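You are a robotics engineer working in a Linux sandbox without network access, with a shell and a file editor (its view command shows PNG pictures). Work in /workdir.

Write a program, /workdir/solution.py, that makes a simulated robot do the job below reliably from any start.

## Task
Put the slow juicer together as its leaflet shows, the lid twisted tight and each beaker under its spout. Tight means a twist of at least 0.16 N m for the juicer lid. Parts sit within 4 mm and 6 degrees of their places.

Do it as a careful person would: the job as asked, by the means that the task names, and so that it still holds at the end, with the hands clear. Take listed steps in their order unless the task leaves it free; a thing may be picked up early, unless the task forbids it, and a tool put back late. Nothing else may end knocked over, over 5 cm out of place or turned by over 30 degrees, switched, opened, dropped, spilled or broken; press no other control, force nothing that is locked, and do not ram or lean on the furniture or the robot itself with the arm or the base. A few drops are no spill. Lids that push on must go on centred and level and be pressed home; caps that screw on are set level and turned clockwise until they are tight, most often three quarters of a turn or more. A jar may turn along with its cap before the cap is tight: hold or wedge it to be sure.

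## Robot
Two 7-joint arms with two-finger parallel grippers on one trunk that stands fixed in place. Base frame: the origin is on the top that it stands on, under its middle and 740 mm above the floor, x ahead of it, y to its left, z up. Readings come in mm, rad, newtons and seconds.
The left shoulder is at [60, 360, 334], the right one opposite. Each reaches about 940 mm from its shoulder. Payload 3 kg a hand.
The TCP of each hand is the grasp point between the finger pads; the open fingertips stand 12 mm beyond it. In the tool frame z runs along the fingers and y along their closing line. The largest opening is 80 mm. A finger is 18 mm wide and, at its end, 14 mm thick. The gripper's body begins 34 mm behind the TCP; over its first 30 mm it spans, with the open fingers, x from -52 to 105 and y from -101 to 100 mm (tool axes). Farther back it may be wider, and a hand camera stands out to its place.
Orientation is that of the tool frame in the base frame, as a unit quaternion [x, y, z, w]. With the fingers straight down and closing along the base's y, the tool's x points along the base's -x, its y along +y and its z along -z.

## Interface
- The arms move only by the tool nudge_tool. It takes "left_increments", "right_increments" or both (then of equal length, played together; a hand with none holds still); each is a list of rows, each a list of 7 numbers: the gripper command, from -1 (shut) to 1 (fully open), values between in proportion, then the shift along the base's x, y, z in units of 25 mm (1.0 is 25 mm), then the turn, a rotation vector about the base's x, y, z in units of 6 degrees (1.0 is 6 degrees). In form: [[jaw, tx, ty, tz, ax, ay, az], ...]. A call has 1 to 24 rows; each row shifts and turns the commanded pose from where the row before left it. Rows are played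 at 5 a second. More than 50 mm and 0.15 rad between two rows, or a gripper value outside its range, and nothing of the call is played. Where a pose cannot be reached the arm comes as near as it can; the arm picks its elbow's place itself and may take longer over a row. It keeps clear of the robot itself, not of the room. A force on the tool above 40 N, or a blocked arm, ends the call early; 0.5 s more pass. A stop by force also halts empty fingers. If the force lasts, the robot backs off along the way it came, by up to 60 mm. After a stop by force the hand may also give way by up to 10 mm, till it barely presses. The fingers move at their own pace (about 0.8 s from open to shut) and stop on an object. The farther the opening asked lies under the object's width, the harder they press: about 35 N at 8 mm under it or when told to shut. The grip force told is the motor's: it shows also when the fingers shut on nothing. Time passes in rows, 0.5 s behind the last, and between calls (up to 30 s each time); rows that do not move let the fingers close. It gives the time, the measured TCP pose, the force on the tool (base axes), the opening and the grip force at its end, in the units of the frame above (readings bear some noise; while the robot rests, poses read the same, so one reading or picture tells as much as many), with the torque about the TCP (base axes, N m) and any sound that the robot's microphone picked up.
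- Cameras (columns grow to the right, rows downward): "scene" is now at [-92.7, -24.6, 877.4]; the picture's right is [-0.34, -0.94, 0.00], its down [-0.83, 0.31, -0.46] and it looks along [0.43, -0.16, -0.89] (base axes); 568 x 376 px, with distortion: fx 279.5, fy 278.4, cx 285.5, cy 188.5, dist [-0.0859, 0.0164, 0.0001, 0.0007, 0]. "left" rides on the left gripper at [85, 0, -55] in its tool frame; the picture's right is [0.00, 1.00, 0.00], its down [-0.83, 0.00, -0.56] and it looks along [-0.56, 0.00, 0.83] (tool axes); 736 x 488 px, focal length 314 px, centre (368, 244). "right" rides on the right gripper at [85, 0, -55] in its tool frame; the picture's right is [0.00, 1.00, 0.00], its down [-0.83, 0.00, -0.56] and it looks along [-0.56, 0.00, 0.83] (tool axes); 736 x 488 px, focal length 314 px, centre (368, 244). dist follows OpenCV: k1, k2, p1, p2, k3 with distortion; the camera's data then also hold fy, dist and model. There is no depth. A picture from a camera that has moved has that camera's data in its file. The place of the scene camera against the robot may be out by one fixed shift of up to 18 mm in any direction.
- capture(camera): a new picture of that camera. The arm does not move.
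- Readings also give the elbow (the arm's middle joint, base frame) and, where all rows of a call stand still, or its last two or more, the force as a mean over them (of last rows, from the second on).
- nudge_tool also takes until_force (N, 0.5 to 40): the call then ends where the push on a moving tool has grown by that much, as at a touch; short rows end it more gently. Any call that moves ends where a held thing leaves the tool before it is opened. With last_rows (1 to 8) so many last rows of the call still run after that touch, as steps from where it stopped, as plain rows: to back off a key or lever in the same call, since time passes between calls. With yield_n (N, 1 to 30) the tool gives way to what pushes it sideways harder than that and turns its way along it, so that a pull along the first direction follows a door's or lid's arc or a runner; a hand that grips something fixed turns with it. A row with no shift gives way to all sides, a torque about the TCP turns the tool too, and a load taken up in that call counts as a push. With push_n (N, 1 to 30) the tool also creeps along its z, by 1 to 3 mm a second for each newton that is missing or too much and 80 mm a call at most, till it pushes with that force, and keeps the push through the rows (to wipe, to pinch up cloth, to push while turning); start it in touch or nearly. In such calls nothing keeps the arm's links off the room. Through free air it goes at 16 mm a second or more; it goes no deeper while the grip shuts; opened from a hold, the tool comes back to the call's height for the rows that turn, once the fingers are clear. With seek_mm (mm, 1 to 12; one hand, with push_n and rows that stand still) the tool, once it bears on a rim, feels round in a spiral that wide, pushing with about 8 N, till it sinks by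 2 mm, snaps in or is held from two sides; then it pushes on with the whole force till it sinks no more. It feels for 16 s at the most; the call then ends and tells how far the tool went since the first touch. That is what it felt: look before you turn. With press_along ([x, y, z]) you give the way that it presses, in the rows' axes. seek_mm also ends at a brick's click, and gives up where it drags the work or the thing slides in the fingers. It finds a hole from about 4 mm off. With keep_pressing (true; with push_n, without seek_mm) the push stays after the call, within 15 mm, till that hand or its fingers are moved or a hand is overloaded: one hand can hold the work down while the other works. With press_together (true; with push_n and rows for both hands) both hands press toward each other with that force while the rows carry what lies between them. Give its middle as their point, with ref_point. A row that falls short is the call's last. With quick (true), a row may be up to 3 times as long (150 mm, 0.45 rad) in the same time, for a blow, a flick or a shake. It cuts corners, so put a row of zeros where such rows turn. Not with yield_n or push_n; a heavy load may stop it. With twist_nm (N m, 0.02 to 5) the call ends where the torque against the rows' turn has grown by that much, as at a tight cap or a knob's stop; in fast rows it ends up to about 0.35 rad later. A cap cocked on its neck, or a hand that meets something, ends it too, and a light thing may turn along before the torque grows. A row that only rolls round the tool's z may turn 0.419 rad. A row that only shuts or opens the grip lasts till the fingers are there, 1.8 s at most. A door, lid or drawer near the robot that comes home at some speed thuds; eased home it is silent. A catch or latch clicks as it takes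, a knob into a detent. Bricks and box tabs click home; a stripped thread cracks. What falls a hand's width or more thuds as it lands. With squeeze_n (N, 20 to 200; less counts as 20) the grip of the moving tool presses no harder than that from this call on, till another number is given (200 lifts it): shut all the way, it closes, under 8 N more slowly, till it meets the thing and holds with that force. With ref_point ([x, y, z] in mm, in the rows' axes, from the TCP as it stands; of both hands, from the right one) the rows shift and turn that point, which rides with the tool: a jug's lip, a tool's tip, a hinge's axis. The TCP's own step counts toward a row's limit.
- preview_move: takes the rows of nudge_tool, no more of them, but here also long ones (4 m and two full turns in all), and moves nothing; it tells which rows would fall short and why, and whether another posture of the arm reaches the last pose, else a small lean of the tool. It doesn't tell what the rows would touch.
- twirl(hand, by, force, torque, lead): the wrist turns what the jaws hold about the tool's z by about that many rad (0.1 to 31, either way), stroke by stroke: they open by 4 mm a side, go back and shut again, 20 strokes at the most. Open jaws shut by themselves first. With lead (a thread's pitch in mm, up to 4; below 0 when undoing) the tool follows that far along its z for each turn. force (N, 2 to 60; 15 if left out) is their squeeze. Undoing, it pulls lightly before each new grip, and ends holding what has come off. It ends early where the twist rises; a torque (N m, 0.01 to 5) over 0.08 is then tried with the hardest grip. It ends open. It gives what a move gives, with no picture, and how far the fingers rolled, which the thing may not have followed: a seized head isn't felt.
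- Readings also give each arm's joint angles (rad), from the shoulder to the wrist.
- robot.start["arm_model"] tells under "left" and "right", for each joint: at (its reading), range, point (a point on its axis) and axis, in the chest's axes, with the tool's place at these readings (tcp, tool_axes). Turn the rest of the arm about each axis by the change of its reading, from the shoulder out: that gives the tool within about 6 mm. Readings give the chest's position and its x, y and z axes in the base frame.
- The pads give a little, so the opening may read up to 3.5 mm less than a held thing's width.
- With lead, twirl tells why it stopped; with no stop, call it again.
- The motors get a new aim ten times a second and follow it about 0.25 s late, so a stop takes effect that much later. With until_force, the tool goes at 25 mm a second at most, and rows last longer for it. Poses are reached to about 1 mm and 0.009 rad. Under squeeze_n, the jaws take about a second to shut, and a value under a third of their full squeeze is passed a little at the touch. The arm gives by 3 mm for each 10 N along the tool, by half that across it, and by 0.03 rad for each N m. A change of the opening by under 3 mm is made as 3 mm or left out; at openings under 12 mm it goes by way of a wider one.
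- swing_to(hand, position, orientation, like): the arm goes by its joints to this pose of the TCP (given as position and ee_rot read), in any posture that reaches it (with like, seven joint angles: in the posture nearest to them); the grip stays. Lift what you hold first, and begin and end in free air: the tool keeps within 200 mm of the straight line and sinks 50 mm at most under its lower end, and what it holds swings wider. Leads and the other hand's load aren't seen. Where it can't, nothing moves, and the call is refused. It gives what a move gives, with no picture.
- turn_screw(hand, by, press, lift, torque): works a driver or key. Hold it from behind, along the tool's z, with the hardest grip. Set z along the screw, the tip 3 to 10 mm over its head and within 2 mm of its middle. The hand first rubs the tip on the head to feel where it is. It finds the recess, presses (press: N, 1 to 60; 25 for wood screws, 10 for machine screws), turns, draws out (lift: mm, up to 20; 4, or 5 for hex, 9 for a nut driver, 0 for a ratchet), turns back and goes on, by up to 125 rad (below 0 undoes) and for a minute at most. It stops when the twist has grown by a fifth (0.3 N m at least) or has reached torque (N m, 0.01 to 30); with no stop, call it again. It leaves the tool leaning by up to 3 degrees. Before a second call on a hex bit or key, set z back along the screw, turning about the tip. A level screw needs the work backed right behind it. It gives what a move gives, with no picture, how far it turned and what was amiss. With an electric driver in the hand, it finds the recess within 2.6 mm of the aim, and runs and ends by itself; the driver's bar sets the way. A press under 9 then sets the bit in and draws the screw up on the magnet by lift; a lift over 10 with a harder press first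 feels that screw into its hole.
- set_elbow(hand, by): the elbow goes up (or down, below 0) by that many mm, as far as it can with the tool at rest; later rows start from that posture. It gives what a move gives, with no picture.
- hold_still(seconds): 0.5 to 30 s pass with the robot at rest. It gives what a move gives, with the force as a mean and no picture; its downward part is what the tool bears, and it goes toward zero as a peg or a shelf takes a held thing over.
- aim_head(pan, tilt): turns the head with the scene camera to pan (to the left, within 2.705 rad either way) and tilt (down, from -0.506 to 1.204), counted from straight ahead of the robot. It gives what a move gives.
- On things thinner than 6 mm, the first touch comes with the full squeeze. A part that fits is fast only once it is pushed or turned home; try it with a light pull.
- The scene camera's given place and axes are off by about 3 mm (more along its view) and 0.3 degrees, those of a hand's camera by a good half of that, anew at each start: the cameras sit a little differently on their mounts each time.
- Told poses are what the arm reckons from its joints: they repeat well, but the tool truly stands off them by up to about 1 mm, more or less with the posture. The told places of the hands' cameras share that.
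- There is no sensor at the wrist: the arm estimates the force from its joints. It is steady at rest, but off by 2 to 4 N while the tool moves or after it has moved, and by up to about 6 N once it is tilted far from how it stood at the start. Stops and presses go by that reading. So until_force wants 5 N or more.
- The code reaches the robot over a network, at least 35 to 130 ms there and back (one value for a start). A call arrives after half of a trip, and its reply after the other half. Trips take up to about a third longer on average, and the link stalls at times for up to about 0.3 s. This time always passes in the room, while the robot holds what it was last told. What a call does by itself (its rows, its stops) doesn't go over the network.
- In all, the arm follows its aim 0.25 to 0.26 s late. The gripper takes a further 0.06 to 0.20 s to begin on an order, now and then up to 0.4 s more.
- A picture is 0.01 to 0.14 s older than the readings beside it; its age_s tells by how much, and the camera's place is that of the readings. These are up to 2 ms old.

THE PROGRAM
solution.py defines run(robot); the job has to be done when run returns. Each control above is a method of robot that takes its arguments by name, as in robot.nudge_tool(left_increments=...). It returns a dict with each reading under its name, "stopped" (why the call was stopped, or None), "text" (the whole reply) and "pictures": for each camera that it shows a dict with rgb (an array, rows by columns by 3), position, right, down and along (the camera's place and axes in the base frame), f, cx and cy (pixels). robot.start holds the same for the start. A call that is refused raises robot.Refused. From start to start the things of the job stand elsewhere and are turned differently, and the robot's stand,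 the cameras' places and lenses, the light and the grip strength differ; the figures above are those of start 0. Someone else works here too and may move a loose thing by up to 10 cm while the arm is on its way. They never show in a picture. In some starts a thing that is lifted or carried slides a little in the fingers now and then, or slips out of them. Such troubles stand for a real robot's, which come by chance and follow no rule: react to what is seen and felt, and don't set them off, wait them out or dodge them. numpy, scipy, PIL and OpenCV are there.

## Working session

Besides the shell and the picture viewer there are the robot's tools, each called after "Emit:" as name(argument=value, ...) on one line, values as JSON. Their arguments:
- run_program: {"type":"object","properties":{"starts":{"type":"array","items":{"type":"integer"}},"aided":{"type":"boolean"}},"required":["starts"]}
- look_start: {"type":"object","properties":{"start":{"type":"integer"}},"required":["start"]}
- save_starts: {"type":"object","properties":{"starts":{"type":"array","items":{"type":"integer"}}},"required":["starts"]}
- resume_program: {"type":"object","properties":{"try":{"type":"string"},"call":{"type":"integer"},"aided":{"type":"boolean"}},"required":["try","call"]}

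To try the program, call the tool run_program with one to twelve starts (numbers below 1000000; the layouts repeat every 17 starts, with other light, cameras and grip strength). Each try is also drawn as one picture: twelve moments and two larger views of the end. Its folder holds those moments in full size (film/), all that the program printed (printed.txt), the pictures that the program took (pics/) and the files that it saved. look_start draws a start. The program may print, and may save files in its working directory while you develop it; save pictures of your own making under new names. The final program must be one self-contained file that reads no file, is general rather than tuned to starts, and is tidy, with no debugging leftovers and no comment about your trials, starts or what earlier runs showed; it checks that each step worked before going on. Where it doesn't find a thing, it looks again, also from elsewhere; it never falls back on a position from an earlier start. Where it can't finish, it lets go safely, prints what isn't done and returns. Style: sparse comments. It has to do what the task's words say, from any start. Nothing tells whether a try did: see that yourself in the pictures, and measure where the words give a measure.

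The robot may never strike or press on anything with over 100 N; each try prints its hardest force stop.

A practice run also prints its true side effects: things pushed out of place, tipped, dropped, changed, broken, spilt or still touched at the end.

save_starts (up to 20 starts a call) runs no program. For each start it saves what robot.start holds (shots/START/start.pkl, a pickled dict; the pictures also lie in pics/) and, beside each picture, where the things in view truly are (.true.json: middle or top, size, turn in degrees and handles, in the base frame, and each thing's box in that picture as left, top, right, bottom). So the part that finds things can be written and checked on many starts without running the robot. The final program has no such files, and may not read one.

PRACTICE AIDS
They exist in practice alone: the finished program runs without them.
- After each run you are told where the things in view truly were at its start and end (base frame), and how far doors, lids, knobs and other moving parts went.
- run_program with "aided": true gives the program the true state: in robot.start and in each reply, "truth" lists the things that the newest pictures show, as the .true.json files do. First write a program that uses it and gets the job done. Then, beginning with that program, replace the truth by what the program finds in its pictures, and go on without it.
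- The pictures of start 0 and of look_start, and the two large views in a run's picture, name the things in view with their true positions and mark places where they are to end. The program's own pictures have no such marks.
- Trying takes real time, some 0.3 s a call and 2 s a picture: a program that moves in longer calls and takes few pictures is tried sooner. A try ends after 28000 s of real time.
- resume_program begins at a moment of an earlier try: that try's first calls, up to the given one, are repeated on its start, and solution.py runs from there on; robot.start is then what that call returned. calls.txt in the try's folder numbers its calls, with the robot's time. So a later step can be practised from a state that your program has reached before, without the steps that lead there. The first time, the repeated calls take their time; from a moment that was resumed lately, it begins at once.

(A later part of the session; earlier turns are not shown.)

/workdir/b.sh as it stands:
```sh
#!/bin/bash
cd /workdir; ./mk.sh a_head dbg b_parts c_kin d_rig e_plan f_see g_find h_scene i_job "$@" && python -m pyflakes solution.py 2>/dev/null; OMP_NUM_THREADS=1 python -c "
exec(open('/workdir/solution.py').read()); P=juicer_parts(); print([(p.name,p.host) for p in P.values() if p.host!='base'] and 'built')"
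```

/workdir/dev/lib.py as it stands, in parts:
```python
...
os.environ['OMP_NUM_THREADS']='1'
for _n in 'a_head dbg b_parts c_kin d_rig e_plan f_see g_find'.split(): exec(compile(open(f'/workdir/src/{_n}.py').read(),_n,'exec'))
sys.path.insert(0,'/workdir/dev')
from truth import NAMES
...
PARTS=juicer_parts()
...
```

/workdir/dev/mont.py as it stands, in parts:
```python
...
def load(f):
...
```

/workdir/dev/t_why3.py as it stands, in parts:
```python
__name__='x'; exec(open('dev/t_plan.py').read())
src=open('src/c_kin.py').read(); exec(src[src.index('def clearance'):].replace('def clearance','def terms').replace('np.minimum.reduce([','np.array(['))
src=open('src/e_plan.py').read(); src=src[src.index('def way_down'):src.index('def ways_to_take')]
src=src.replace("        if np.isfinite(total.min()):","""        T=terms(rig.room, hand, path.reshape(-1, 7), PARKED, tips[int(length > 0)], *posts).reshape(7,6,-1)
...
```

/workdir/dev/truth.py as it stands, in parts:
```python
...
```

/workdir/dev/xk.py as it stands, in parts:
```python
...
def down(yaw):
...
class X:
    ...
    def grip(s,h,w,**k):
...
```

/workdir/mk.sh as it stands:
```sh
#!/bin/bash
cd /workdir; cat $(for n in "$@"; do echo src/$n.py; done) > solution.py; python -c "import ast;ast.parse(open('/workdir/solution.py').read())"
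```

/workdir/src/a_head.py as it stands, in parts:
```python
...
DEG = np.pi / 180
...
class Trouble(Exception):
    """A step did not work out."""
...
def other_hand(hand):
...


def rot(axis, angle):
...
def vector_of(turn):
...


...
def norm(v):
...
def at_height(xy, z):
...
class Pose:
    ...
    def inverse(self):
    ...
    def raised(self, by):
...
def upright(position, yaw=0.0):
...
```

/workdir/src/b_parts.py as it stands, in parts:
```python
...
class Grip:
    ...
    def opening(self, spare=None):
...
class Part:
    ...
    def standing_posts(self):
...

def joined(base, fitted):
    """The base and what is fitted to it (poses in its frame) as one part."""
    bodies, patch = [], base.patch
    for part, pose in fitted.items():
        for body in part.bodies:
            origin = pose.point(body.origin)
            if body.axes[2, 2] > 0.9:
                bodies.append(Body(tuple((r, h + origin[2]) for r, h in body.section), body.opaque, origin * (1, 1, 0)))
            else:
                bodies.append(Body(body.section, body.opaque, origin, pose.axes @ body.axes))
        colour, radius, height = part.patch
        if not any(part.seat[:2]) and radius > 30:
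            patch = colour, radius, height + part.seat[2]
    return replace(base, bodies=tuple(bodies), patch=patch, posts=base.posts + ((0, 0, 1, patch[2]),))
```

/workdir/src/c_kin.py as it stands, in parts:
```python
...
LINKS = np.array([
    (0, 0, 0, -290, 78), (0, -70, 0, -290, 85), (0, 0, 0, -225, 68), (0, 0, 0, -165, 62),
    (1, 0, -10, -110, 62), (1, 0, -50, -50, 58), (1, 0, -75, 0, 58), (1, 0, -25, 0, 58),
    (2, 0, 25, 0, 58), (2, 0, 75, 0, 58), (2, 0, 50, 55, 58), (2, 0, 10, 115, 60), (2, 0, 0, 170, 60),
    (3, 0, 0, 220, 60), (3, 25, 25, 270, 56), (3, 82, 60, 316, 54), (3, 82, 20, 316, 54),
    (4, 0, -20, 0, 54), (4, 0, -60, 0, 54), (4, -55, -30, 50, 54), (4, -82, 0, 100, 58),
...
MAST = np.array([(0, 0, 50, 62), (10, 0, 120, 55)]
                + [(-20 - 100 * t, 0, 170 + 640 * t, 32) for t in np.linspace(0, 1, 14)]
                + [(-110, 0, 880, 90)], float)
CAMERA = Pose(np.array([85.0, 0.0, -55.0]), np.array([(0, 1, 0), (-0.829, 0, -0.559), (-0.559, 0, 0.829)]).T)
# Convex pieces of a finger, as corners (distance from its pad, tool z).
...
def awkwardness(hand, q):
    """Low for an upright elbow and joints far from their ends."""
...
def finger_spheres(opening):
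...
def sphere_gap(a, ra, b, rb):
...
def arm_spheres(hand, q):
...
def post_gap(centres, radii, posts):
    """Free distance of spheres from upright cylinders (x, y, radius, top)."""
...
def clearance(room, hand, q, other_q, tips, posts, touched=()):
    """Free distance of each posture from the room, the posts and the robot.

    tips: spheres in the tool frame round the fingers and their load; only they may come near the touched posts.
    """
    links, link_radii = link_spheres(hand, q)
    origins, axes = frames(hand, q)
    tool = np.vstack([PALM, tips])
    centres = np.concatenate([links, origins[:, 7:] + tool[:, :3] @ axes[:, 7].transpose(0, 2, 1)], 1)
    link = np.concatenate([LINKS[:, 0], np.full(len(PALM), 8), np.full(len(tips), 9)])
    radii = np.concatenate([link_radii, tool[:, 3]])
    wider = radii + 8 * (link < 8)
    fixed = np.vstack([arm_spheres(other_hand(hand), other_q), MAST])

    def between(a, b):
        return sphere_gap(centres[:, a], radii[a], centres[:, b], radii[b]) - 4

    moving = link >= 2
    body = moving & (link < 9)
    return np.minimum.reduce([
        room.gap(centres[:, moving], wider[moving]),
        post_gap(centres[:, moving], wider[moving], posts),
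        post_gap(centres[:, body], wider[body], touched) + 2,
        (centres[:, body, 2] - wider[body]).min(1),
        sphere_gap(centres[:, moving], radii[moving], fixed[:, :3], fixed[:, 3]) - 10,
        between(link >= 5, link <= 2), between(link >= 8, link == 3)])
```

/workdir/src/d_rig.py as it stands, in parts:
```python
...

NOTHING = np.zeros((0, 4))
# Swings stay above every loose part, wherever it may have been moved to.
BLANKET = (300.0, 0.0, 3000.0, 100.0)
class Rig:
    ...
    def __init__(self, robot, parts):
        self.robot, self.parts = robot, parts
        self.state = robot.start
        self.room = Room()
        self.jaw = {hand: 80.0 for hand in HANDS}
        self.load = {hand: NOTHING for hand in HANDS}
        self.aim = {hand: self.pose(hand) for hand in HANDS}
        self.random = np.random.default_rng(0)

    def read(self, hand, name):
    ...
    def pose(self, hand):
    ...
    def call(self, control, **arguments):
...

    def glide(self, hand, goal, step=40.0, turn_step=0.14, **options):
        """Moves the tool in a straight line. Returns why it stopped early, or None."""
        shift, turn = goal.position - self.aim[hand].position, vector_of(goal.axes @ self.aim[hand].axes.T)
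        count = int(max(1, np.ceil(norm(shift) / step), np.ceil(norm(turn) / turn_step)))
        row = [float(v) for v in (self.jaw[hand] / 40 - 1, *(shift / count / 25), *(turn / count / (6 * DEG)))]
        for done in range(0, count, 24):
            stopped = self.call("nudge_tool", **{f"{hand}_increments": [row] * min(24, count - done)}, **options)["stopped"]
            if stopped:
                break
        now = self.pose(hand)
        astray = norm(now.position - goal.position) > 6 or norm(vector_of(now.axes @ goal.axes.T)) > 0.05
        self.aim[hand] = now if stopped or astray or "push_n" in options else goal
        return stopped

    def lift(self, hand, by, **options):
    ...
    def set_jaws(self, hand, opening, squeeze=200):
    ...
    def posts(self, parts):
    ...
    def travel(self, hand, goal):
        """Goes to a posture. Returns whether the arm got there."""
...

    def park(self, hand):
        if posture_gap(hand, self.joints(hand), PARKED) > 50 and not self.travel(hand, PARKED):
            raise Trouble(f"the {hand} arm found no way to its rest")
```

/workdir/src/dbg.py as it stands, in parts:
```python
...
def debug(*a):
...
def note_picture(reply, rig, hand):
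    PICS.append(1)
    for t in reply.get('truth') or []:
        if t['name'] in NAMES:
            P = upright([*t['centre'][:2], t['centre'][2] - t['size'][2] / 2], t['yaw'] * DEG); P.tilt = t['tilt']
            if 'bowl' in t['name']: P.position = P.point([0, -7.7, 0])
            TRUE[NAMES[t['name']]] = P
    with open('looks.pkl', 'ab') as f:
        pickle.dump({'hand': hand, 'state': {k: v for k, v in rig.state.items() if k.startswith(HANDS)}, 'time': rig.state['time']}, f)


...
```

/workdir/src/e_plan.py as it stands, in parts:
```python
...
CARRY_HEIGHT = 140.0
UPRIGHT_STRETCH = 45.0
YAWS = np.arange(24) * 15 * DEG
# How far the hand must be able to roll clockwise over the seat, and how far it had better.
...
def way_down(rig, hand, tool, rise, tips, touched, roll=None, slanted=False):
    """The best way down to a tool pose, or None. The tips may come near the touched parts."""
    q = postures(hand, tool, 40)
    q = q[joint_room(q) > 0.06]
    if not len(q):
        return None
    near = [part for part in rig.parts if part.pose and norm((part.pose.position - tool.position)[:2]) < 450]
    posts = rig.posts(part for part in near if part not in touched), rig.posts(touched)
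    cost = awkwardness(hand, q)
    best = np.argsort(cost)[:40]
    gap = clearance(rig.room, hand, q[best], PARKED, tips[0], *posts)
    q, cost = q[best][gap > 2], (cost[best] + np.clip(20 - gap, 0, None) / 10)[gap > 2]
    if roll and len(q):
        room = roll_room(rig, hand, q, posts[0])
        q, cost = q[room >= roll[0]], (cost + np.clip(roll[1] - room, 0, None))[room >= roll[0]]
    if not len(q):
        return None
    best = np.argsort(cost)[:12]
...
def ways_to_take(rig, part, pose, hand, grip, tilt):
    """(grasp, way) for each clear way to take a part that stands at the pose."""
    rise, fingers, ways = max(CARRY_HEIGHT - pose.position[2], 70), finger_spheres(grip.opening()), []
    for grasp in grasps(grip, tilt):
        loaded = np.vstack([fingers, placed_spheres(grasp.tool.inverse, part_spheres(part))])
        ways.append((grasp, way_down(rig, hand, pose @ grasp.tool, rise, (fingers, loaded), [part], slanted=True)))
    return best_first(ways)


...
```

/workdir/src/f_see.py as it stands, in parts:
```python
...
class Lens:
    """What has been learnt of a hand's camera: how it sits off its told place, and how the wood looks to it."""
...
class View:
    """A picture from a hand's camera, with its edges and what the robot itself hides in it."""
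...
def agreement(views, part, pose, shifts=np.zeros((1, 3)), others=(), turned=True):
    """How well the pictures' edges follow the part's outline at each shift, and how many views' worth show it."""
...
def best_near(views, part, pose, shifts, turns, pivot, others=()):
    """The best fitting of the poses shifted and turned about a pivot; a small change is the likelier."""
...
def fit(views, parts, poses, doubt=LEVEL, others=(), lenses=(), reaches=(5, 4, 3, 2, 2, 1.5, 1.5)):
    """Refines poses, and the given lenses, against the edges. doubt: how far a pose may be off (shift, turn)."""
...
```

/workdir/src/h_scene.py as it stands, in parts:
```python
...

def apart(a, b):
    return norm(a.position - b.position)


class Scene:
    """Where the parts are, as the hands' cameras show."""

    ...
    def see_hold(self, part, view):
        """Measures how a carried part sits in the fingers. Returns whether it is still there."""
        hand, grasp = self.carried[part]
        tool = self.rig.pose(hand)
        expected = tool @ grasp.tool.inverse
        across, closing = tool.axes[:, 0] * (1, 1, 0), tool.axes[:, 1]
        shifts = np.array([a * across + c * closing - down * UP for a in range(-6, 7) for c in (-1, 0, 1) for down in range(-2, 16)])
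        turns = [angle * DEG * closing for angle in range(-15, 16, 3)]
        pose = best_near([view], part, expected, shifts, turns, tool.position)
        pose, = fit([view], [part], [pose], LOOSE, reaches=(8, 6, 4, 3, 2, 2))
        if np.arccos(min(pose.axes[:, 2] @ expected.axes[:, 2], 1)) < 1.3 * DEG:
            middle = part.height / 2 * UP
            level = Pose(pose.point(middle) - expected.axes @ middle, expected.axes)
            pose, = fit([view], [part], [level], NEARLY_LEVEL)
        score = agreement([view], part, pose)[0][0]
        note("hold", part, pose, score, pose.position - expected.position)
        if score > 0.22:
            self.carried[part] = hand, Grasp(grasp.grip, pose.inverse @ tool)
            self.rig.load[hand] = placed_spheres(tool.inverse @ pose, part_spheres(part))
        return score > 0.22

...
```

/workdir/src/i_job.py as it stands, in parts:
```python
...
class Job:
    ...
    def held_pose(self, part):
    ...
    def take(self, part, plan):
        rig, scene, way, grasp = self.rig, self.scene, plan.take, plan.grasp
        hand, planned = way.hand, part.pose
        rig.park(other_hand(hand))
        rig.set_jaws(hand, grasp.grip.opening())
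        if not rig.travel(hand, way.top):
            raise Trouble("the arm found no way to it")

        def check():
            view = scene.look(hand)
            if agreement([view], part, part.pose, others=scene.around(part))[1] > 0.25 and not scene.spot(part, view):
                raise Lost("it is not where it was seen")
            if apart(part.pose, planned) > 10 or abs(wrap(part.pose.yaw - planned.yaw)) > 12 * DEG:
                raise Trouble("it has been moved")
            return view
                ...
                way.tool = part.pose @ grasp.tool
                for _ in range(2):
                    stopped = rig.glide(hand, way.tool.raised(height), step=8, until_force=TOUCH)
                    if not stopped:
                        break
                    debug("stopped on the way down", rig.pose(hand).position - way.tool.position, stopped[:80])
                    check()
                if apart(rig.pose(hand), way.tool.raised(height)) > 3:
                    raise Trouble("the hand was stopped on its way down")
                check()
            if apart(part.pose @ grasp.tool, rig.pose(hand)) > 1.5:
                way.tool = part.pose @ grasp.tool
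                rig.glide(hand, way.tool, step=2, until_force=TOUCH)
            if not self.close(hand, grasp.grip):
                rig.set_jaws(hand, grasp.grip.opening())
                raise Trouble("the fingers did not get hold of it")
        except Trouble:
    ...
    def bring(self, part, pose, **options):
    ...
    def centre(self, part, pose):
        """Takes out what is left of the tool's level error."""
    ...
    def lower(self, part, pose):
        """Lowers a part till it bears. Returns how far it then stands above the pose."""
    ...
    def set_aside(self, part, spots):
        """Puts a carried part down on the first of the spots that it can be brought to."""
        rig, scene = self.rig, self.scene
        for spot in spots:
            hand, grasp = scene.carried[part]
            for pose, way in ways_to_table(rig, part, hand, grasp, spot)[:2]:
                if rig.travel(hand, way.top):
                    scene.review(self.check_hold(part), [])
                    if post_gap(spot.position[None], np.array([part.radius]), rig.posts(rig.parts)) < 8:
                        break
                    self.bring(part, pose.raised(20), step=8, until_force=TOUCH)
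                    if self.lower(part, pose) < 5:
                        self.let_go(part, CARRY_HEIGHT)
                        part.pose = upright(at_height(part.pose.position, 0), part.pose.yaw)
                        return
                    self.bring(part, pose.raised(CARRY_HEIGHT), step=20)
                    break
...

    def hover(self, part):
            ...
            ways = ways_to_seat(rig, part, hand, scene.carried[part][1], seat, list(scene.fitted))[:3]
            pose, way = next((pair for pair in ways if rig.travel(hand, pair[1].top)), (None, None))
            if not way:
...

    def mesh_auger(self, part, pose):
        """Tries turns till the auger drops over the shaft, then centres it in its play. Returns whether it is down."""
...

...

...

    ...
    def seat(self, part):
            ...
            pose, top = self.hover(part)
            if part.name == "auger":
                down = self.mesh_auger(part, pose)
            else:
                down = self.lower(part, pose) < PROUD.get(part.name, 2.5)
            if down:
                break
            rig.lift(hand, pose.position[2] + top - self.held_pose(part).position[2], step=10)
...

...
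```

```bash
cd /workdir && python3 - <<'E'
import re
def sub(f,a,b,n=1):
    s=open(f).read(); assert s.count(a)>=1,(f,a); assert n!=1 or s.count(a)==1,(f,a,s.count(a)); open(f,'w').write(s.replace(a,b))
sub('src/c_kin.py','CAMERA = Pose(','ARM_FEET = ((60.0, 360.0, 106.0, 143.0), (60.0, -360.0, 106.0, 143.0))\nCAMERA = Pose(')
sub('src/c_kin.py','''        (centres[:, body, 2] - wider[body]).min(1),
        sphere_gap(centres[:, moving], radii[moving], fixed[:, :3], fixed[:, 3]) - 10,''','''        post_gap(centres[:, body], radii[body], ARM_FEET),
        (centres[:, body, 2] - wider[body]).min(1),
        sphere_gap(centres[:, moving], radii[moving], fixed[:, :3], fixed[:, 3]) - 13,''')
sub('src/d_rig.py','''        self.random = np.random.default_rng(0)
''','''        self.failed = []
        self.random = np.random.default_rng(0)
''')
sub('src/d_rig.py','''    def glide(self, hand, goal, step=40.0, turn_step=0.14, **options):
        """Moves the tool in a straight line. Returns why it stopped early, or None."""
        shift, turn = goal.position - self.aim[hand].position, vector_of(goal.axes @ self.aim[hand].axes.T)
        count = int(max(1, np.ceil(norm(shift) / step), np.ceil(norm(turn) / turn_step)))
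        row = [float(v) for v in (self.jaw[hand] / 40 - 1, *(shift / count / 25), *(turn / count / (6 * DEG)))]
        for done in range(0, count, 24):
            stopped = self.call("nudge_tool", **{f"{hand}_increments": [row] * min(24, count - done)}, **options)["stopped"]
''','''    def rows(self, hand, start, goal, step, turn_step=0.14):
        shift, turn = goal.position - start.position, vector_of(goal.axes @ start.axes.T)
        count = int(max(1, np.ceil(norm(shift) / step), np.ceil(norm(turn) / turn_step)))
        return [[float(v) for v in (self.jaw[hand] / 40 - 1, *(shift / count / 25), *(turn / count / (6 * DEG)))]] * count

    def in_reach(self, hand, *goals):
        """Whether the robot can move the tool straight from one pose to the next."""
        rows = [row for a, b in zip((self.aim[hand], *goals), goals) for row in self.rows(hand, a, b, 25)]
        return f"{hand} hand would fall short" not in self.robot.preview_move(**{f"{hand}_increments": rows[:24]})

    def glide(self, hand, goal, step=40.0, turn_step=0.14, **options):
        """Moves the tool in a straight line. Returns why it stopped early, or None."""
        rows = self.rows(hand, self.aim[hand], goal, step, turn_step)
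        for done in range(0, len(rows), 24):
            stopped = self.call("nudge_tool", **{f"{hand}_increments": rows[done:done + 24]}, **options)["stopped"]
''')
sub('src/d_rig.py','''    def park(self, hand):''','''    def enter(self, way):
        """Goes to the top of a way down. Returns whether the way can be taken from there."""
        if self.travel(way.hand, way.top) and self.in_reach(way.hand, way.tool.raised(UPRIGHT_STRETCH), way.tool.raised(-3)):
            return True
        debug("way barred", way.hand, way.tool.position)
        self.failed.append(way)
        return False

    def distrust(self, hand, tool):
        """How often a way to about this tool pose has failed."""
        return sum(way.hand == hand and apart(way.tool, tool) < 25 and norm(vector_of(way.tool.axes @ tool.axes.T)) < 0.45
                   for way in self.failed)

    def park(self, hand):''')
sub('src/d_rig.py','''NOTHING = np.zeros((0, 4))''','''NOTHING = np.zeros((0, 4))
UPRIGHT_STRETCH = 45.0''')
sub('src/e_plan.py','''UPRIGHT_STRETCH = 45.0
''','')
sub('src/e_plan.py','''    cost = awkwardness(hand, q)
    best = np.argsort(cost)[:40]''','''    cost = awkwardness(hand, q) + 3 * rig.distrust(hand, tool)
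    best = np.argsort(cost)[:40]''')
sub('src/e_plan.py','''    rise, fingers, ways = max(CARRY_HEIGHT - pose.position[2], 70), finger_spheres(grip.opening()), []
''','''    under = [other for other in rig.parts if other.pose and pose.position[2] > 4 and apart(other.pose, pose) < 260
             and post_gap(pose.position[None], np.zeros(1), other.standing_posts()) < 60]
    rise = max([CARRY_HEIGHT] + [post[3] + 35 for post in rig.posts(other for other in under if other is not part)])
    rise, fingers, ways = max(rise - pose.position[2], 70), finger_spheres(grip.opening()), []
''')
sub('src/e_plan.py','(fingers, loaded), [part], slanted=True)','(fingers, loaded), [part] + under, slanted=True)')
sub('src/h_scene.py','''def apart(a, b):
    return norm(a.position - b.position)


''','')
s=open('src/a_head.py').read()
open('src/a_head.py','w').write(s.rstrip('\n')+'''


def apart(a, b):
    return norm(a.position - b.position)
''')
sub('src/i_job.py','''        if not rig.travel(hand, way.top):
            raise Trouble("the arm found no way to it")''','''        if not rig.enter(way):
            raise Trouble("the arm found no way to it")''')
sub('src/i_job.py','''                    raise Trouble("the hand was stopped on its way down")''','''                    rig.failed.append(way)
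                    raise Trouble("the hand was stopped on its way down")''')
sub('src/i_job.py','''                rig.set_jaws(hand, grasp.grip.opening())
                raise Trouble("the fingers''','''                rig.set_jaws(hand, grasp.grip.opening())
                rig.failed.append(way)
                raise Trouble("the fingers''')
sub('src/i_job.py','''                if rig.travel(hand, way.top):
                    scene.review''','''                if rig.enter(way):
                    scene.review''')
sub('src/i_job.py','if rig.travel(hand, pair[1].top))','if rig.enter(pair[1]))')
E
./b.sh; cat dev/t_plan.py | head -50; (OMP_NUM_THREADS=1 timeout 550 python3 dev/t_plan.py 0 1 2 3 4 5 6 7 8 > /tmp/p0.txt 2>&1 &  OMP_NUM_THREADS=1 timeout 550 python3 dev/t_plan.py 9 10 11 12 13 14 15 16 > /tmp/p1.txt 2>&1; wait); cat /tmp/p0.txt /tmp/p1.txt | cut -c1-260
```

```text
built
exec(open('dev/lib.py').read())
SIDE=[-794,-546,-594,-692,-694,-542,-792,-794,-694,-594,-794,-794,-796,-794,-594,-794,-694]
class R:
    start={f'{h}_{k}':v for h in HANDS for k,v in {'position':[0,0,0],'ee_rot':[0,1,0,0],'joint angles':PARKED,'opening':80}.items()}
def setup(s):
    parts=juicer_parts(); L=LAY[str(s)]
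    for n,p in parts.items(): p.pose=upright((*L[n][:2],0),L[n][2]*DEG)
    rig=Rig(R,list(parts.values())); lf=L['leaflet']
    rig.room=Room(745,SIDE[s],SIDE[s]+1220,((lf[1]-216,lf[1]+216,lf[0]-98),(SIDE[s]+1220,3000,530)))
    return rig,parts
if __name__=='__main__':
  for s in map(int,sys.argv[1:]):
    rig,parts=setup(s); stack=[parts['base']]; txt=''; t0=time.time()
    for n,p in list(parts.items())[1:]:
        seat=parts['base'].pose@upright(p.seat)
        for k in range(2):
            pl=plan_move(rig,p,seat,stack)
            if pl is None: txt+=f' {n}:NONE{p.pose.position[:2]}'; break
            tilt=np.degrees(np.arcsin(-pl.grasp.tool.axes[2,0]))
            if pl.spot is None:
                old=p.pose; p.pose=None; put=ways_to_seat(rig,p,pl.take.hand,pl.grasp,seat,stack)[0][1]; p.pose=old
                if pl.take.cost+put.cost>5 or abs(tilt)>1 or k: txt+=f' {n}:{pl.take.hand[0]}{-tilt:.0f}/{pl.take.cost:.1f}/{put.cost:.1f}'
                break
            txt+=f' {n}:RELAY g{p.grips.index(pl.grasp.grip)} {pl.take.hand[0]}{-tilt:.0f}/{pl.take.cost:.1f}{pl.take.offset[:2].round()}{p.pose.position[:2]}>{pl.spot.position[:2]}'; p.pose=pl.spot
        p.pose=seat; stack.append(p)
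    print(s,f'{time.time()-t0:.0f}s',txt,flush=True)
0 16s  strainer:RELAY g1 r-15/4.7[0. 0.][169. 264.]>[210. -14.] strainer:l0/0.9/1.2 seal:l0/5.1/2.4 sieve:l-15/3.3/0.7 auger:RELAY g1 r45/2.0[0. 0.][ 106. -511.]>[420.  46.] auger:l0/0.7/0.8
1 20s  pulp:l-15/2.1/0.6 cage:RELAY g1 l45/1.6[0. 0.][201. 439.]>[360. 234.] cage:l0/1.9/0.4
2 11s  pulp:r-15/1.5/1.2 cage:r-15/2.3/0.6 pusher:l15/1.4/0.5
3 43s  juice:RELAY g0 r-15/1.0[0. 0.][133. 184.]>[300.  58.] juice:l15/0.7/4.3 strainer:RELAY g1 r-15/3.1[0. 0.][221. 432.]>[300.  58.] strainer:l0/0.8/2.8 auger:RELAY g1 l-30/2.1[0. 0.][ 195. -393.]>[390.  28.] auger:l0/0.7/0.5 hopper:r15/1.5/0.5
4 13s  strainer:l15/1.9/1.0
5 21s  juice:RELAY g0 l0/0.5[0. 0.][445. 549.]>[ 450. -122.] juice:r0/0.6/1.8 pulp:l-15/1.4/0.9 cage:r-15/1.7/0.7 hopper:l15/1.4/0.5
6 20s  pulp:r15/1.2/4.6 seal:RELAY g1 r-30/4.1[0. 0.][ 96. 233.]>[390. -12.] seal:l0/0.9/2.5 sieve:l-15/1.8/0.8 auger:RELAY g1 r45/4.0[0. 0.][  85. -496.]>[390. -12.] auger:l0/0.7/0.9
7 14s  sieve:RELAY g1 r45/2.4[0. 0.][ 100. -499.]>[390. 106.] sieve:l0/0.6/0.7 pusher:l-30/3.5/0.5
8 20s  strainer:r-15/2.4/1.4 cage:r-15/1.0/0.6 auger:RELAY g1 l-30/1.2[0. 0.][ 259. -431.]>[240.  86.] auger:l0/1.8/0.6 pusher:l-15/1.1/0.5
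9 19s  pulp:l-15/1.9/0.8 auger:RELAY g1 l-30/0.9[0. 0.][ 183. -276.]>[210. -24.] auger:l0/0.8/0.4 pusher:l15/1.4/0.4
10 11s  strainer:r-15/1.2/1.4
11 21s  strainer:l15/2.1/0.8 seal:RELAY g1 r-30/4.9[0. 0.][ 99. 243.]>[390.  16.] seal:l0/0.9/2.3 auger:RELAY g1 r30/0.6[0. 0.][ 277. -498.]>[390.  16.] auger:l0/0.7/0.7
12 21s  strainer:r-15/3.0/2.1 sieve:l-15/0.9/0.7 auger:RELAY g1 r-30/1.1[0. 0.][ 275. -476.]>[330.  44.] auger:l0/0.6/0.8
13 25s  pulp:RELAY g1 r0/1.2[0. 0.][244. 341.]>[300. -14.] pulp:l0/0.7/2.4 seal:r0/1.1/4.2 sieve:RELAY g1 l-30/2.5[0. 0.][ 201. -391.]>[360. -14.] sieve:l0/0.7/0.9 pusher:r15/2.3/0.4
14 16s  pulp:l30/1.4/1.1 strainer:r-15/3.1/0.7 hopper:l-15/1.6/0.4
15 12s  seal:l0/3.6/2.4 cage:r-15/1.0/0.4 sieve:l-15/2.0/0.7
16 11s  strainer:RELAY g1 r-30/3.2[0. 0.][ 70. 227.]>[300.  56.] strainer:l0/1.0/1.0 seal:l0/3.2/2.3 hopper:r0/5.0/0.3 pusher:l-15/2.1/0.5
```

Emit:
run_program(starts=[9], aided=true)

```text
start 9: the program ran to its end; ended at 575 s after 324 calls; force stops 0; side effects: none; picture: runs/028_start9/film.png
truly, at the start (base frame, mm): juicer base middle [372.0, 15.0, 67.0], turned -90.0 degrees; juice beaker middle [453.0, 451.0, 38.0], turned -166.0 degrees; foam strainer middle [252.0, 244.0, 12.0], turned -64.0 degrees; pulp beaker middle [298.0, 500.0, 40.0], turned 53.0 degrees; shaft seal middle [191.0, 65.0, 5.0], turned 130.0 degrees; wiper cage middle [285.0, 364.0, 29.0], turned -80.0 degrees; pusher middle [334.0, -416.0, 41.0], turned 32.0 degrees; sieve cone middle [175.0, -60.0, 35.0], turned -168.0 degrees; auger middle [183.0, -276.0, 37.0], turned 20.0 degrees; juicing bowl middle [457.0, 280.0, 25.0], turned -90.0 degrees; hopper middle [277.0, -259.0, 18.0], turned 2.0 degrees; juicer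 lid middle [600.0, -23.0, 46.0], turned 73.0 degrees; juicer leaflet middle [636.0, 285.0, 133.0], turned -90.0 degrees
truly, at the end (base frame, mm): juicer base middle [372.0, 15.0, 67.0], turned -90.0 degrees; juice beaker middle [372.0, -88.0, 45.0], turned -46.0 degrees; foam strainer middle [373.0, -89.0, 79.0], turned -49.0 degrees; pulp beaker middle [372.0, 118.0, 47.0], turned 112.0 degrees; shaft seal middle [367.0, 14.0, 115.0], turned -73.0 degrees; wiper cage middle [285.0, 364.0, 29.0], turned -80.0 degrees; pusher middle [334.0, -416.0, 41.0], turned 32.0 degrees; sieve cone middle [175.0, -60.0, 35.0], turned -168.0 degrees; auger middle [183.0, -276.0, 37.0], turned 20.0 degrees; juicing bowl middle [380.0, 15.0, 125.0], turned -89.0 degrees; hopper middle [277.0, -259.0, 18.0], turned 2.0 degrees; juicer lid middle [600.0, -23.0, 46.0], turned 73.0 degrees
seal: it slipped out of the fingers; trying again
seal: it is not where it was seen; trying again
seal: it is not where it was seen; trying again
seal: it is not where it was seen; trying again
seal: it is not where it was seen; trying again
seal: it has been moved; trying again
seal: no grip on it is clear; trying again
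seal: it is not where it was seen; trying again
stopped: the seal could not be put in its place
not done: seal, cage, sieve, auger, lid, hopper, pusher
```

```bash
cd /workdir && grep -n "PLAN seal" runs/028_start9/debug.txt | head -1; awk '/PLAN seal/{f=1} f' runs/028_start9/debug.txt | head -60 | cut -c1-200; ls runs/028_start9/pics | sed -n '45,62p' | tr '\n' ' '
```

```text
79:PLAN seal right 0 0.0 1.06 [  0.   0. 140.] None 240.8
PLAN seal right 0 0.0 1.06 [  0.   0. 140.] None 240.8
  47 spot seal err [-0.1 -0.4 -0.5] 0.97
  48 spot seal err [ 0.3 -0.3 -0.5] 0.94
  49 spot seal err [ 0.5 -0.3 -0.5] 0.86
closed soft 46.3 46.3
  50 hold seal err [-3.  -3.9 -4.2] lean 2.43 0.65 [-3.8 -4.1 -4.6]
  51 hold seal err [ 3.2  2.2 -4.3] tilt 3 0.67 [-0.4  0.3  1. ]
  51 spot base err [0.1 0.1 0. ] yaw 0.26 0.59
  52 hold seal err [ 3.1  2.1 -3.5] tilt 3 0.69 [-0.   0.   0.2]
  52 spot base err [0.  0.1 0. ] yaw 0.25 0.58
lowered seal [0.  0.2 6.2] [ 2.   1.3 -0.5] True
  53 hold seal err [ 5.1  3.9 -4.2] tilt 13 lean 15.97 0.54 [ 2.3  1.4 -3.7]
  53 spot base err [0.1 0.1 0. ] yaw 0.28 0.57
  54 hold seal err [ 3.8  2.9 -6.9] tilt 3 0.54 [ 0.8  0.2 -1. ]
  54 spot base err [0.4 0.3 0. ] yaw 0.25 0.6
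lowered seal [ 0.5 -0.5  2.6] [-1.2  1.   1.9] True
  55 hold seal err [ 0.3 -0.5 73.3] tilt 15 0.05 [-5.  -1.7 -0.9]
TROUBLE seal it slipped out of the fingers
  56 spot seal err [   5.3    1.1 -110.5] tilt 15 0.0
  57 spot seal err [   5.3    1.1 -110.5] tilt 15 0.0
  58 spot seal err [   5.3    1.1 -110.5] tilt 15 0.0
  59 spot seal err [   5.3    1.1 -110.5] tilt 15 0.0
  60 spot seal err [   5.3    1.1 -110.5] tilt 15 0.0
  61 spot seal err [   5.3    1.1 -110.5] tilt 15 0.0
  62 spot seal err [   5.3    1.1 -110.5] tilt 15 0.0
  63 spot seal err [   5.3    1.1 -110.5] tilt 15 0.0
  63 found seal err [  42.  -172.4 -110.5] tilt 15
PLAN seal right 0 0.0 4.62 [  0.   0. 140.] None 331.7
  64 spot seal err [  42.  -172.4 -110.5] tilt 15 0.09
TROUBLE seal it is not where it was seen
  65 spot seal err [  42.  -172.4 -110.5] tilt 15 0.11
  66 spot seal err [  42.  -172.4 -110.5] tilt 15 0.12
  67 spot seal err [  42.  -172.4 -110.5] tilt 15 0.26
  68 spot seal err [  42.  -172.4 -110.5] tilt 15 0.0
MOVED seal [ 409.  -158.4   -0. ] [454.5 -93.    0. ] 0.86
  69 spot seal err [  86.4 -106.3 -110.5] tilt 15 0.86
PLAN seal right 0 0.0 4.85 [  0.   0. 140.] None 361.1
  70 spot seal err [  86.4 -106.3 -110.5] tilt 15 0.11
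TROUBLE seal it is not where it was seen
  71 spot seal err [  86.4 -106.3 -110.5] tilt 15 0.11
  72 spot seal err [  86.4 -106.3 -110.5] tilt 15 0.14
  73 spot seal err [  86.4 -106.3 -110.5] tilt 15 0.12
  74 spot seal err [  86.4 -106.3 -110.5] tilt 15 0.0
  75 spot seal err [  86.4 -106.3 -110.5] tilt 15 0.13
  76 spot seal err [  86.4 -106.3 -110.5] tilt 15 -0.02
MOVED seal [453.4 -92.3  -0. ] [ 408.8 -159.4    0. ] 0.46
  77 spot seal err [  42.2 -172.8 -110.5] tilt 15 0.46
PLAN seal right 0 0.0 4.55 [  0.   0. 140.] None 404.4
  78 spot seal err [  42.2 -172.8 -110.5] tilt 15 0.09
TROUBLE seal it is not where it was seen
  79 spot seal err [  42.2 -172.8 -110.5] tilt 15 0.11
  80 spot seal err [  42.2 -172.8 -110.5] tilt 15 0.13
  81 spot seal err [  38.6 -174.4 -110.5] tilt 15 0.28
PLAN seal right 0 0.0 4.25 [  0.   0. 140.] None 421.4
  82 spot seal err [  38.6 -174.4 -110.5] tilt 15 0.09
TROUBLE seal it is not where it was seen
  83 spot seal err [  38.6 -174.4 -110.5] tilt 15 0.11
  84 spot seal err [  38.6 -174.4 -110.5] tilt 15 0.14
  85 spot seal err [  38.6 -174.4 -110.5] tilt 15 0.21
  86 spot seal err [  38.6 -174.4 -110.5] tilt 15 0.0
059_left.json 059_left.png 061_left.json 061_left.png 066_left.json 066_left.png 070_left.json 070_left.png 073_left.json 073_left.png 081_left.json 081_left.png 088_left.json 088_left.png 091_left.json 091_left.png 093_left.json 093_left.png 
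```

```bash
cd /workdir && cat >> dev/lib.py <<'E'

def looks(run):
    f=open(f'/workdir/runs/{run}/looks.pkl','rb'); L=[]
    while True:
        try: L.append(pickle.load(f))
        except EOFError: return L
def picfiles(run):
    return [f for f in sorted(glob.glob(f'/workdir/runs/{run}/pics/*.png')) if not os.path.basename(f).startswith('000')]
def runview(run,n,lens=None):
    """n: the picture's number in debug.txt"""
    from PIL import Image
    L=looks(run)[n-1]; f=picfiles(run)[n-1]; j=json.load(open(f[:-4]+'.json'))
    j=j.get('camera',j); j['rgb']=np.array(Image.open(f).convert('RGB')); h=L['hand']; st=L['state']; o=other_hand(h)
    sph=np.vstack([MAST,arm_spheres(h,np.array(st[f'{h}_joint angles']))[:np.sum(LINKS[:,0]<5)],arm_spheres(o,np.array(st[f'{o}_joint angles']))])
    v=View(j,lens or Lens(wood=np.array([.2,.3,0])),st[f'{h}_opening'],sph); v.hand=h; v.raw=j['rgb']; v.state=st
    v.tool=Pose(np.array(st[f'{h}_position']),Rotation.from_quat(st[f'{h}_ee_rot']).as_matrix()); v.truth=L.get('truth'); v.file=f
    return v
E
cat > dev/show.py <<'E'
import sys; sys.path.insert(0,'/workdir/dev')
from lib import *
from PIL import Image
run=sys.argv[1]; ns=[int(a) for a in sys.argv[2].split(',')]; box=[int(a) for a in sys.argv[3].split(',')] if len(sys.argv)>3 else [0,0,736,488]
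F=picfiles(run); cols=int(sys.argv[4]) if len(sys.argv)>4 else 3; W=1500//cols; H=int(W*(box[3]-box[1])/(box[2]-box[0]))
ims=[]
for n in ns:
    im=np.array(Image.open(F[n-1]).convert('RGB').crop(box).resize((W,H),Image.BICUBIC)); cv2.putText(im,str(n),(5,22),0,.7,(255,255,0),2); ims.append(im)
while len(ims)%cols: ims.append(ims[0]*0)
Image.fromarray(np.vstack([np.hstack(ims[i:i+cols]) for i in range(0,len(ims),cols)])).save('/tmp/show.png')
E
ls runs/028_start9/pics | head -8; cat runs/028_start9/pics/059_left.json | head -c 600; python3 dev/show.py 028_start9 49,50,52,53,54,55 218,180,518,420
```

```text
000_left.json
000_left.png
000_right.json
000_right.png
000_scene.json
000_scene.png
003_left.json
003_left.png
{"position": [370.0, 472.0, 162.7], "right": [0.2616, 0.9651, 0.0027], "down": [0.7964, -0.2174, 0.5644], "along": [0.5453, -0.1456, -0.8255], "f": 314.2, "cx": 368.0, "cy": 244.0, "age_s": 0.026}
```

View /tmp/show.png

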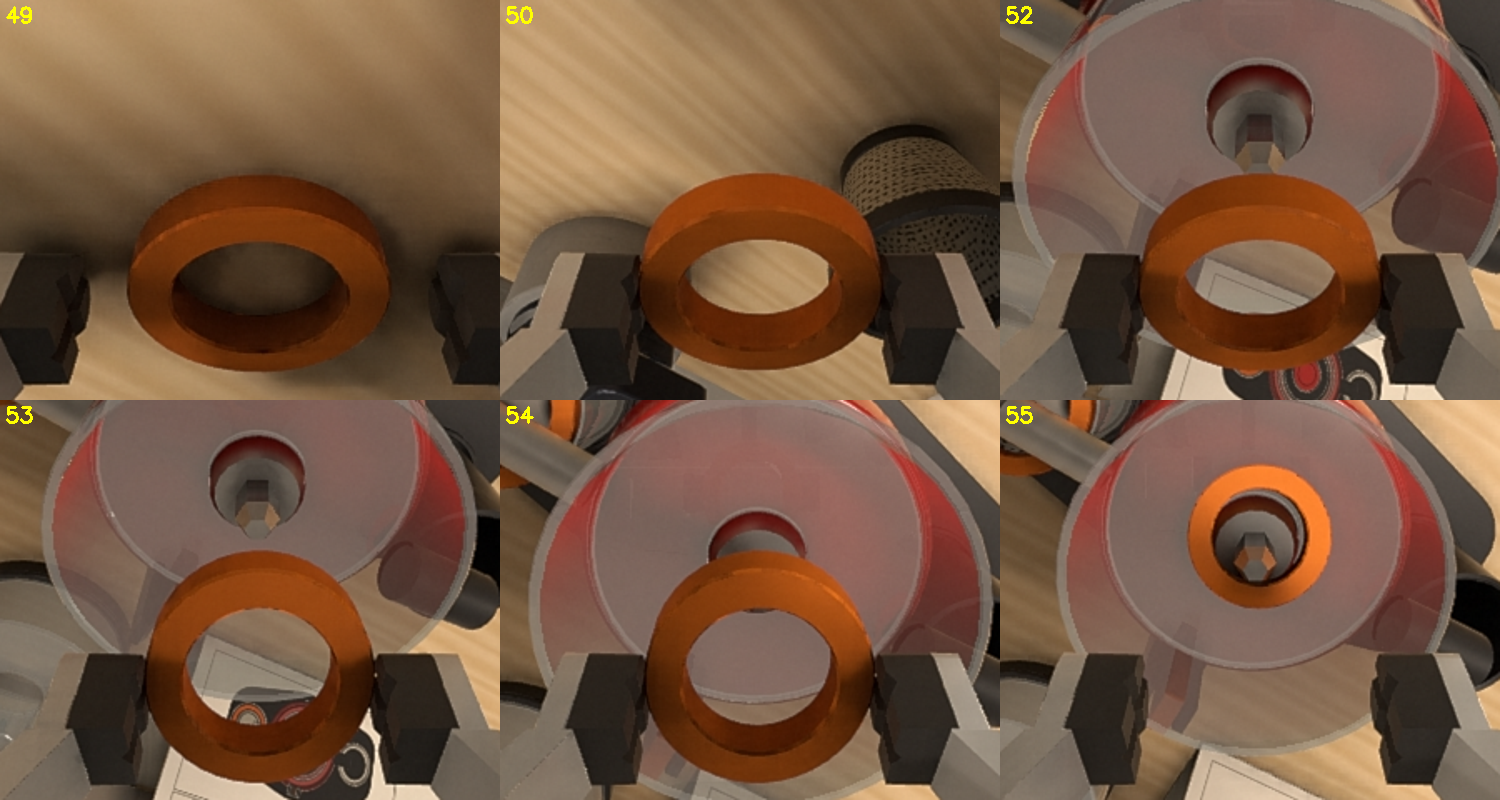

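```bash
cd /workdir && python3 - <<'E'
def sub(f,a,b,n=1):
    s=open(f).read(); assert s.count(a)>=1,(f,a); assert n!=1 or s.count(a)==1,(f,a,s.count(a)); open(f,'w').write(s.replace(a,b))
sub('src/dbg.py',"'time': rig.state['time']}, f)","'time': rig.state['time'], 'truth': reply.get('truth')}, f)")
E
cat > /tmp/q.py <<'E'
import sys; sys.path.insert(0,'/workdir/dev')
from lib import *
np.set_printoptions(precision=2,suppress=True)
for run in ('025_start9','028_start9'):
  v0=runview(run,49); P=PARTS['seal']
  p0,=fit([v0],[P],[upright([191,65,0])]); print('table',p0.position, 'free',fit([v0],[P],[p0],(3,3,3,.04,.04,.2))[0].position)
  g=v0.tool.inverse@p0
  for n in (50,52):
    v=runview(run,n); e=v.tool@g; c=g.axes[1]
    for s,t in ((1,1),(.94,1),(.93,1),(.92,1),(.91,1),(.92,1.01)):
        M=replace(P,bodies=tuple(replace(b,axes=np.diag([t,t,1])-(t-s)*np.outer(c,c)) for b in P.bodies))
        p,=fit([v],[M],[e],(3,3,3,.04,.04,.2),reaches=(8,6,4,3,2,2))
        print(n,s,t,(p.position-e.position)@v.tool.axes,round(p.lean/DEG,1),agreement([v],M,p)[0])
E
python3 /tmp/q.py
```

```text
table [192.19  63.36  -0.  ] free [191.99  63.13  -0.26]
50 1 1 [-2.26  0.36  2.22] 0.2 [0.59]
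50 0.94 1 [-0.74  0.08  1.05] 0.4 [0.62]
50 0.93 1 [-0.59  0.09  0.9 ] 0.5 [0.62]
50 0.92 1 [-0.31  0.11  0.64] 0.6 [0.61]
50 0.91 1 [-0.02  0.1   0.37] 0.7 [0.59]
50 0.92 1.01 [-0.44  0.14  0.7 ] 0.9 [0.61]
52 1 1 [-2.51  0.4   2.32] 1.9 [0.56]
52 0.94 1 [-0.87  0.23  1.01] 2.3 [0.61]
52 0.93 1 [-0.59  0.21  0.78] 2.3 [0.61]
52 0.92 1 [-0.32  0.23  0.54] 2.5 [0.6]
52 0.91 1 [-0.11  0.27  0.37] 2.4 [0.59]
52 0.92 1.01 [-0.55  0.28  0.76] 2.4 [0.62]
table [192.28  63.6   -0.  ] free [191.9   63.22  -0.44]
50 1 1 [-2.11  0.45  2.25] 0.3 [0.56]
50 0.94 1 [-0.84  0.07  1.27] 0.5 [0.62]
50 0.93 1 [-0.56  0.09  1.03] 0.5 [0.62]
50 0.92 1 [-0.28  0.11  0.79] 0.5 [0.61]
50 0.91 1 [-0.03  0.16  0.56] 0.6 [0.59]
50 0.92 1.01 [-0.52  0.16  0.94] 0.8 [0.62]
52 1 1 [-3.04  0.87  1.84] 1.7 [0.57]
52 0.94 1 [-0.89  0.49  0.21] 2.1 [0.62]
52 0.93 1 [-0.45  0.51 -0.12] 2.2 [0.6]
52 0.92 1 [-0.3   0.47 -0.25] 2.1 [0.59]
52 0.91 1 [-0.02  0.48 -0.46] 2.1 [0.58]
52 0.92 1.01 [-0.42  0.5  -0.17] 2.4 [0.59]
```

```bash
cd /workdir && cat > dev/ed.py <<'E'
def sub(f,a,b,n=1):
    f='/workdir/src/'+f+'.py'
    s=open(f).read(); assert s.count(a)>=1,(f,a); assert n!=1 or s.count(a)==1,(f,a,s.count(a)); open(f,'w').write(s.replace(a,b))
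E
python3 - <<'E'
exec(open('/workdir/dev/ed.py').read())
sub('h_scene','''        expected = tool @ grasp.tool.inverse
''','''        expected = tool @ grasp.tool.inverse
        model = squashed(part, grasp.tool.axes[:, 1]) if grasp.grip.kind == "soft" else part
''')
sub('h_scene','''        pose = best_near([view], part, expected, shifts, turns, tool.position)
        pose, = fit([view], [part], [pose], LOOSE, reaches=(8, 6, 4, 3, 2, 2))''','''        pose = best_near([view], model, expected, shifts, turns, tool.position)
        pose, = fit([view], [model], [pose], LOOSE, reaches=(8, 6, 4, 3, 2, 2))''')
sub('h_scene','''            pose, = fit([view], [part], [level], NEARLY_LEVEL)
        score = agreement([view], part, pose)[0][0]''','''            pose, = fit([view], [model], [level], NEARLY_LEVEL)
        score = agreement([view], model, pose)[0][0]''')
sub('b_parts','''def joined(base, fitted):''','''def squashed(part, direction):
    """A soft part as it looks between the fingers."""
    return replace(part, bodies=tuple(replace(body, axes=np.eye(3) - 0.075 * np.outer(direction, direction))
                                      for body in part.bodies))


def joined(base, fitted):''')
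sub('i_job','''    def mesh_auger(self, part, pose):''','''    def insert(self, part, pose):
        """Lowers a part into its seat, feeling round the aim if it bears too early. Returns whether it is down."""
        hand, grasp = self.scene.carried[part]
        offsets = [1.5 * rot(2, angle * DEG)[0] for angle in (0, 180, 90, 270)] if grasp.grip.kind != "soft" else []
        for offset in offsets:
            if self.lower(part, pose) < PROUD.get(part.name, 2.5):
                return True
            self.rig.lift(hand, 4)
            aim = Pose(at_height(pose.position + offset, self.held_pose(part).position[2]), pose.axes)
            self.bring(part, aim, until_force=TOUCH)
            self.centre(part, aim)
        return self.lower(part, pose) < PROUD.get(part.name, 2.5)

    def mesh_auger(self, part, pose):''')
sub('i_job','''            if part.name == "auger":
                down = self.mesh_auger(part, pose)
            else:
                down = self.lower(part, pose) < PROUD.get(part.name, 2.5)
            if down:
                break''','''            if self.mesh_auger(part, pose) if part.name == "auger" else self.insert(part, pose):
                break''')
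E
./b.sh
```

```text
built
```

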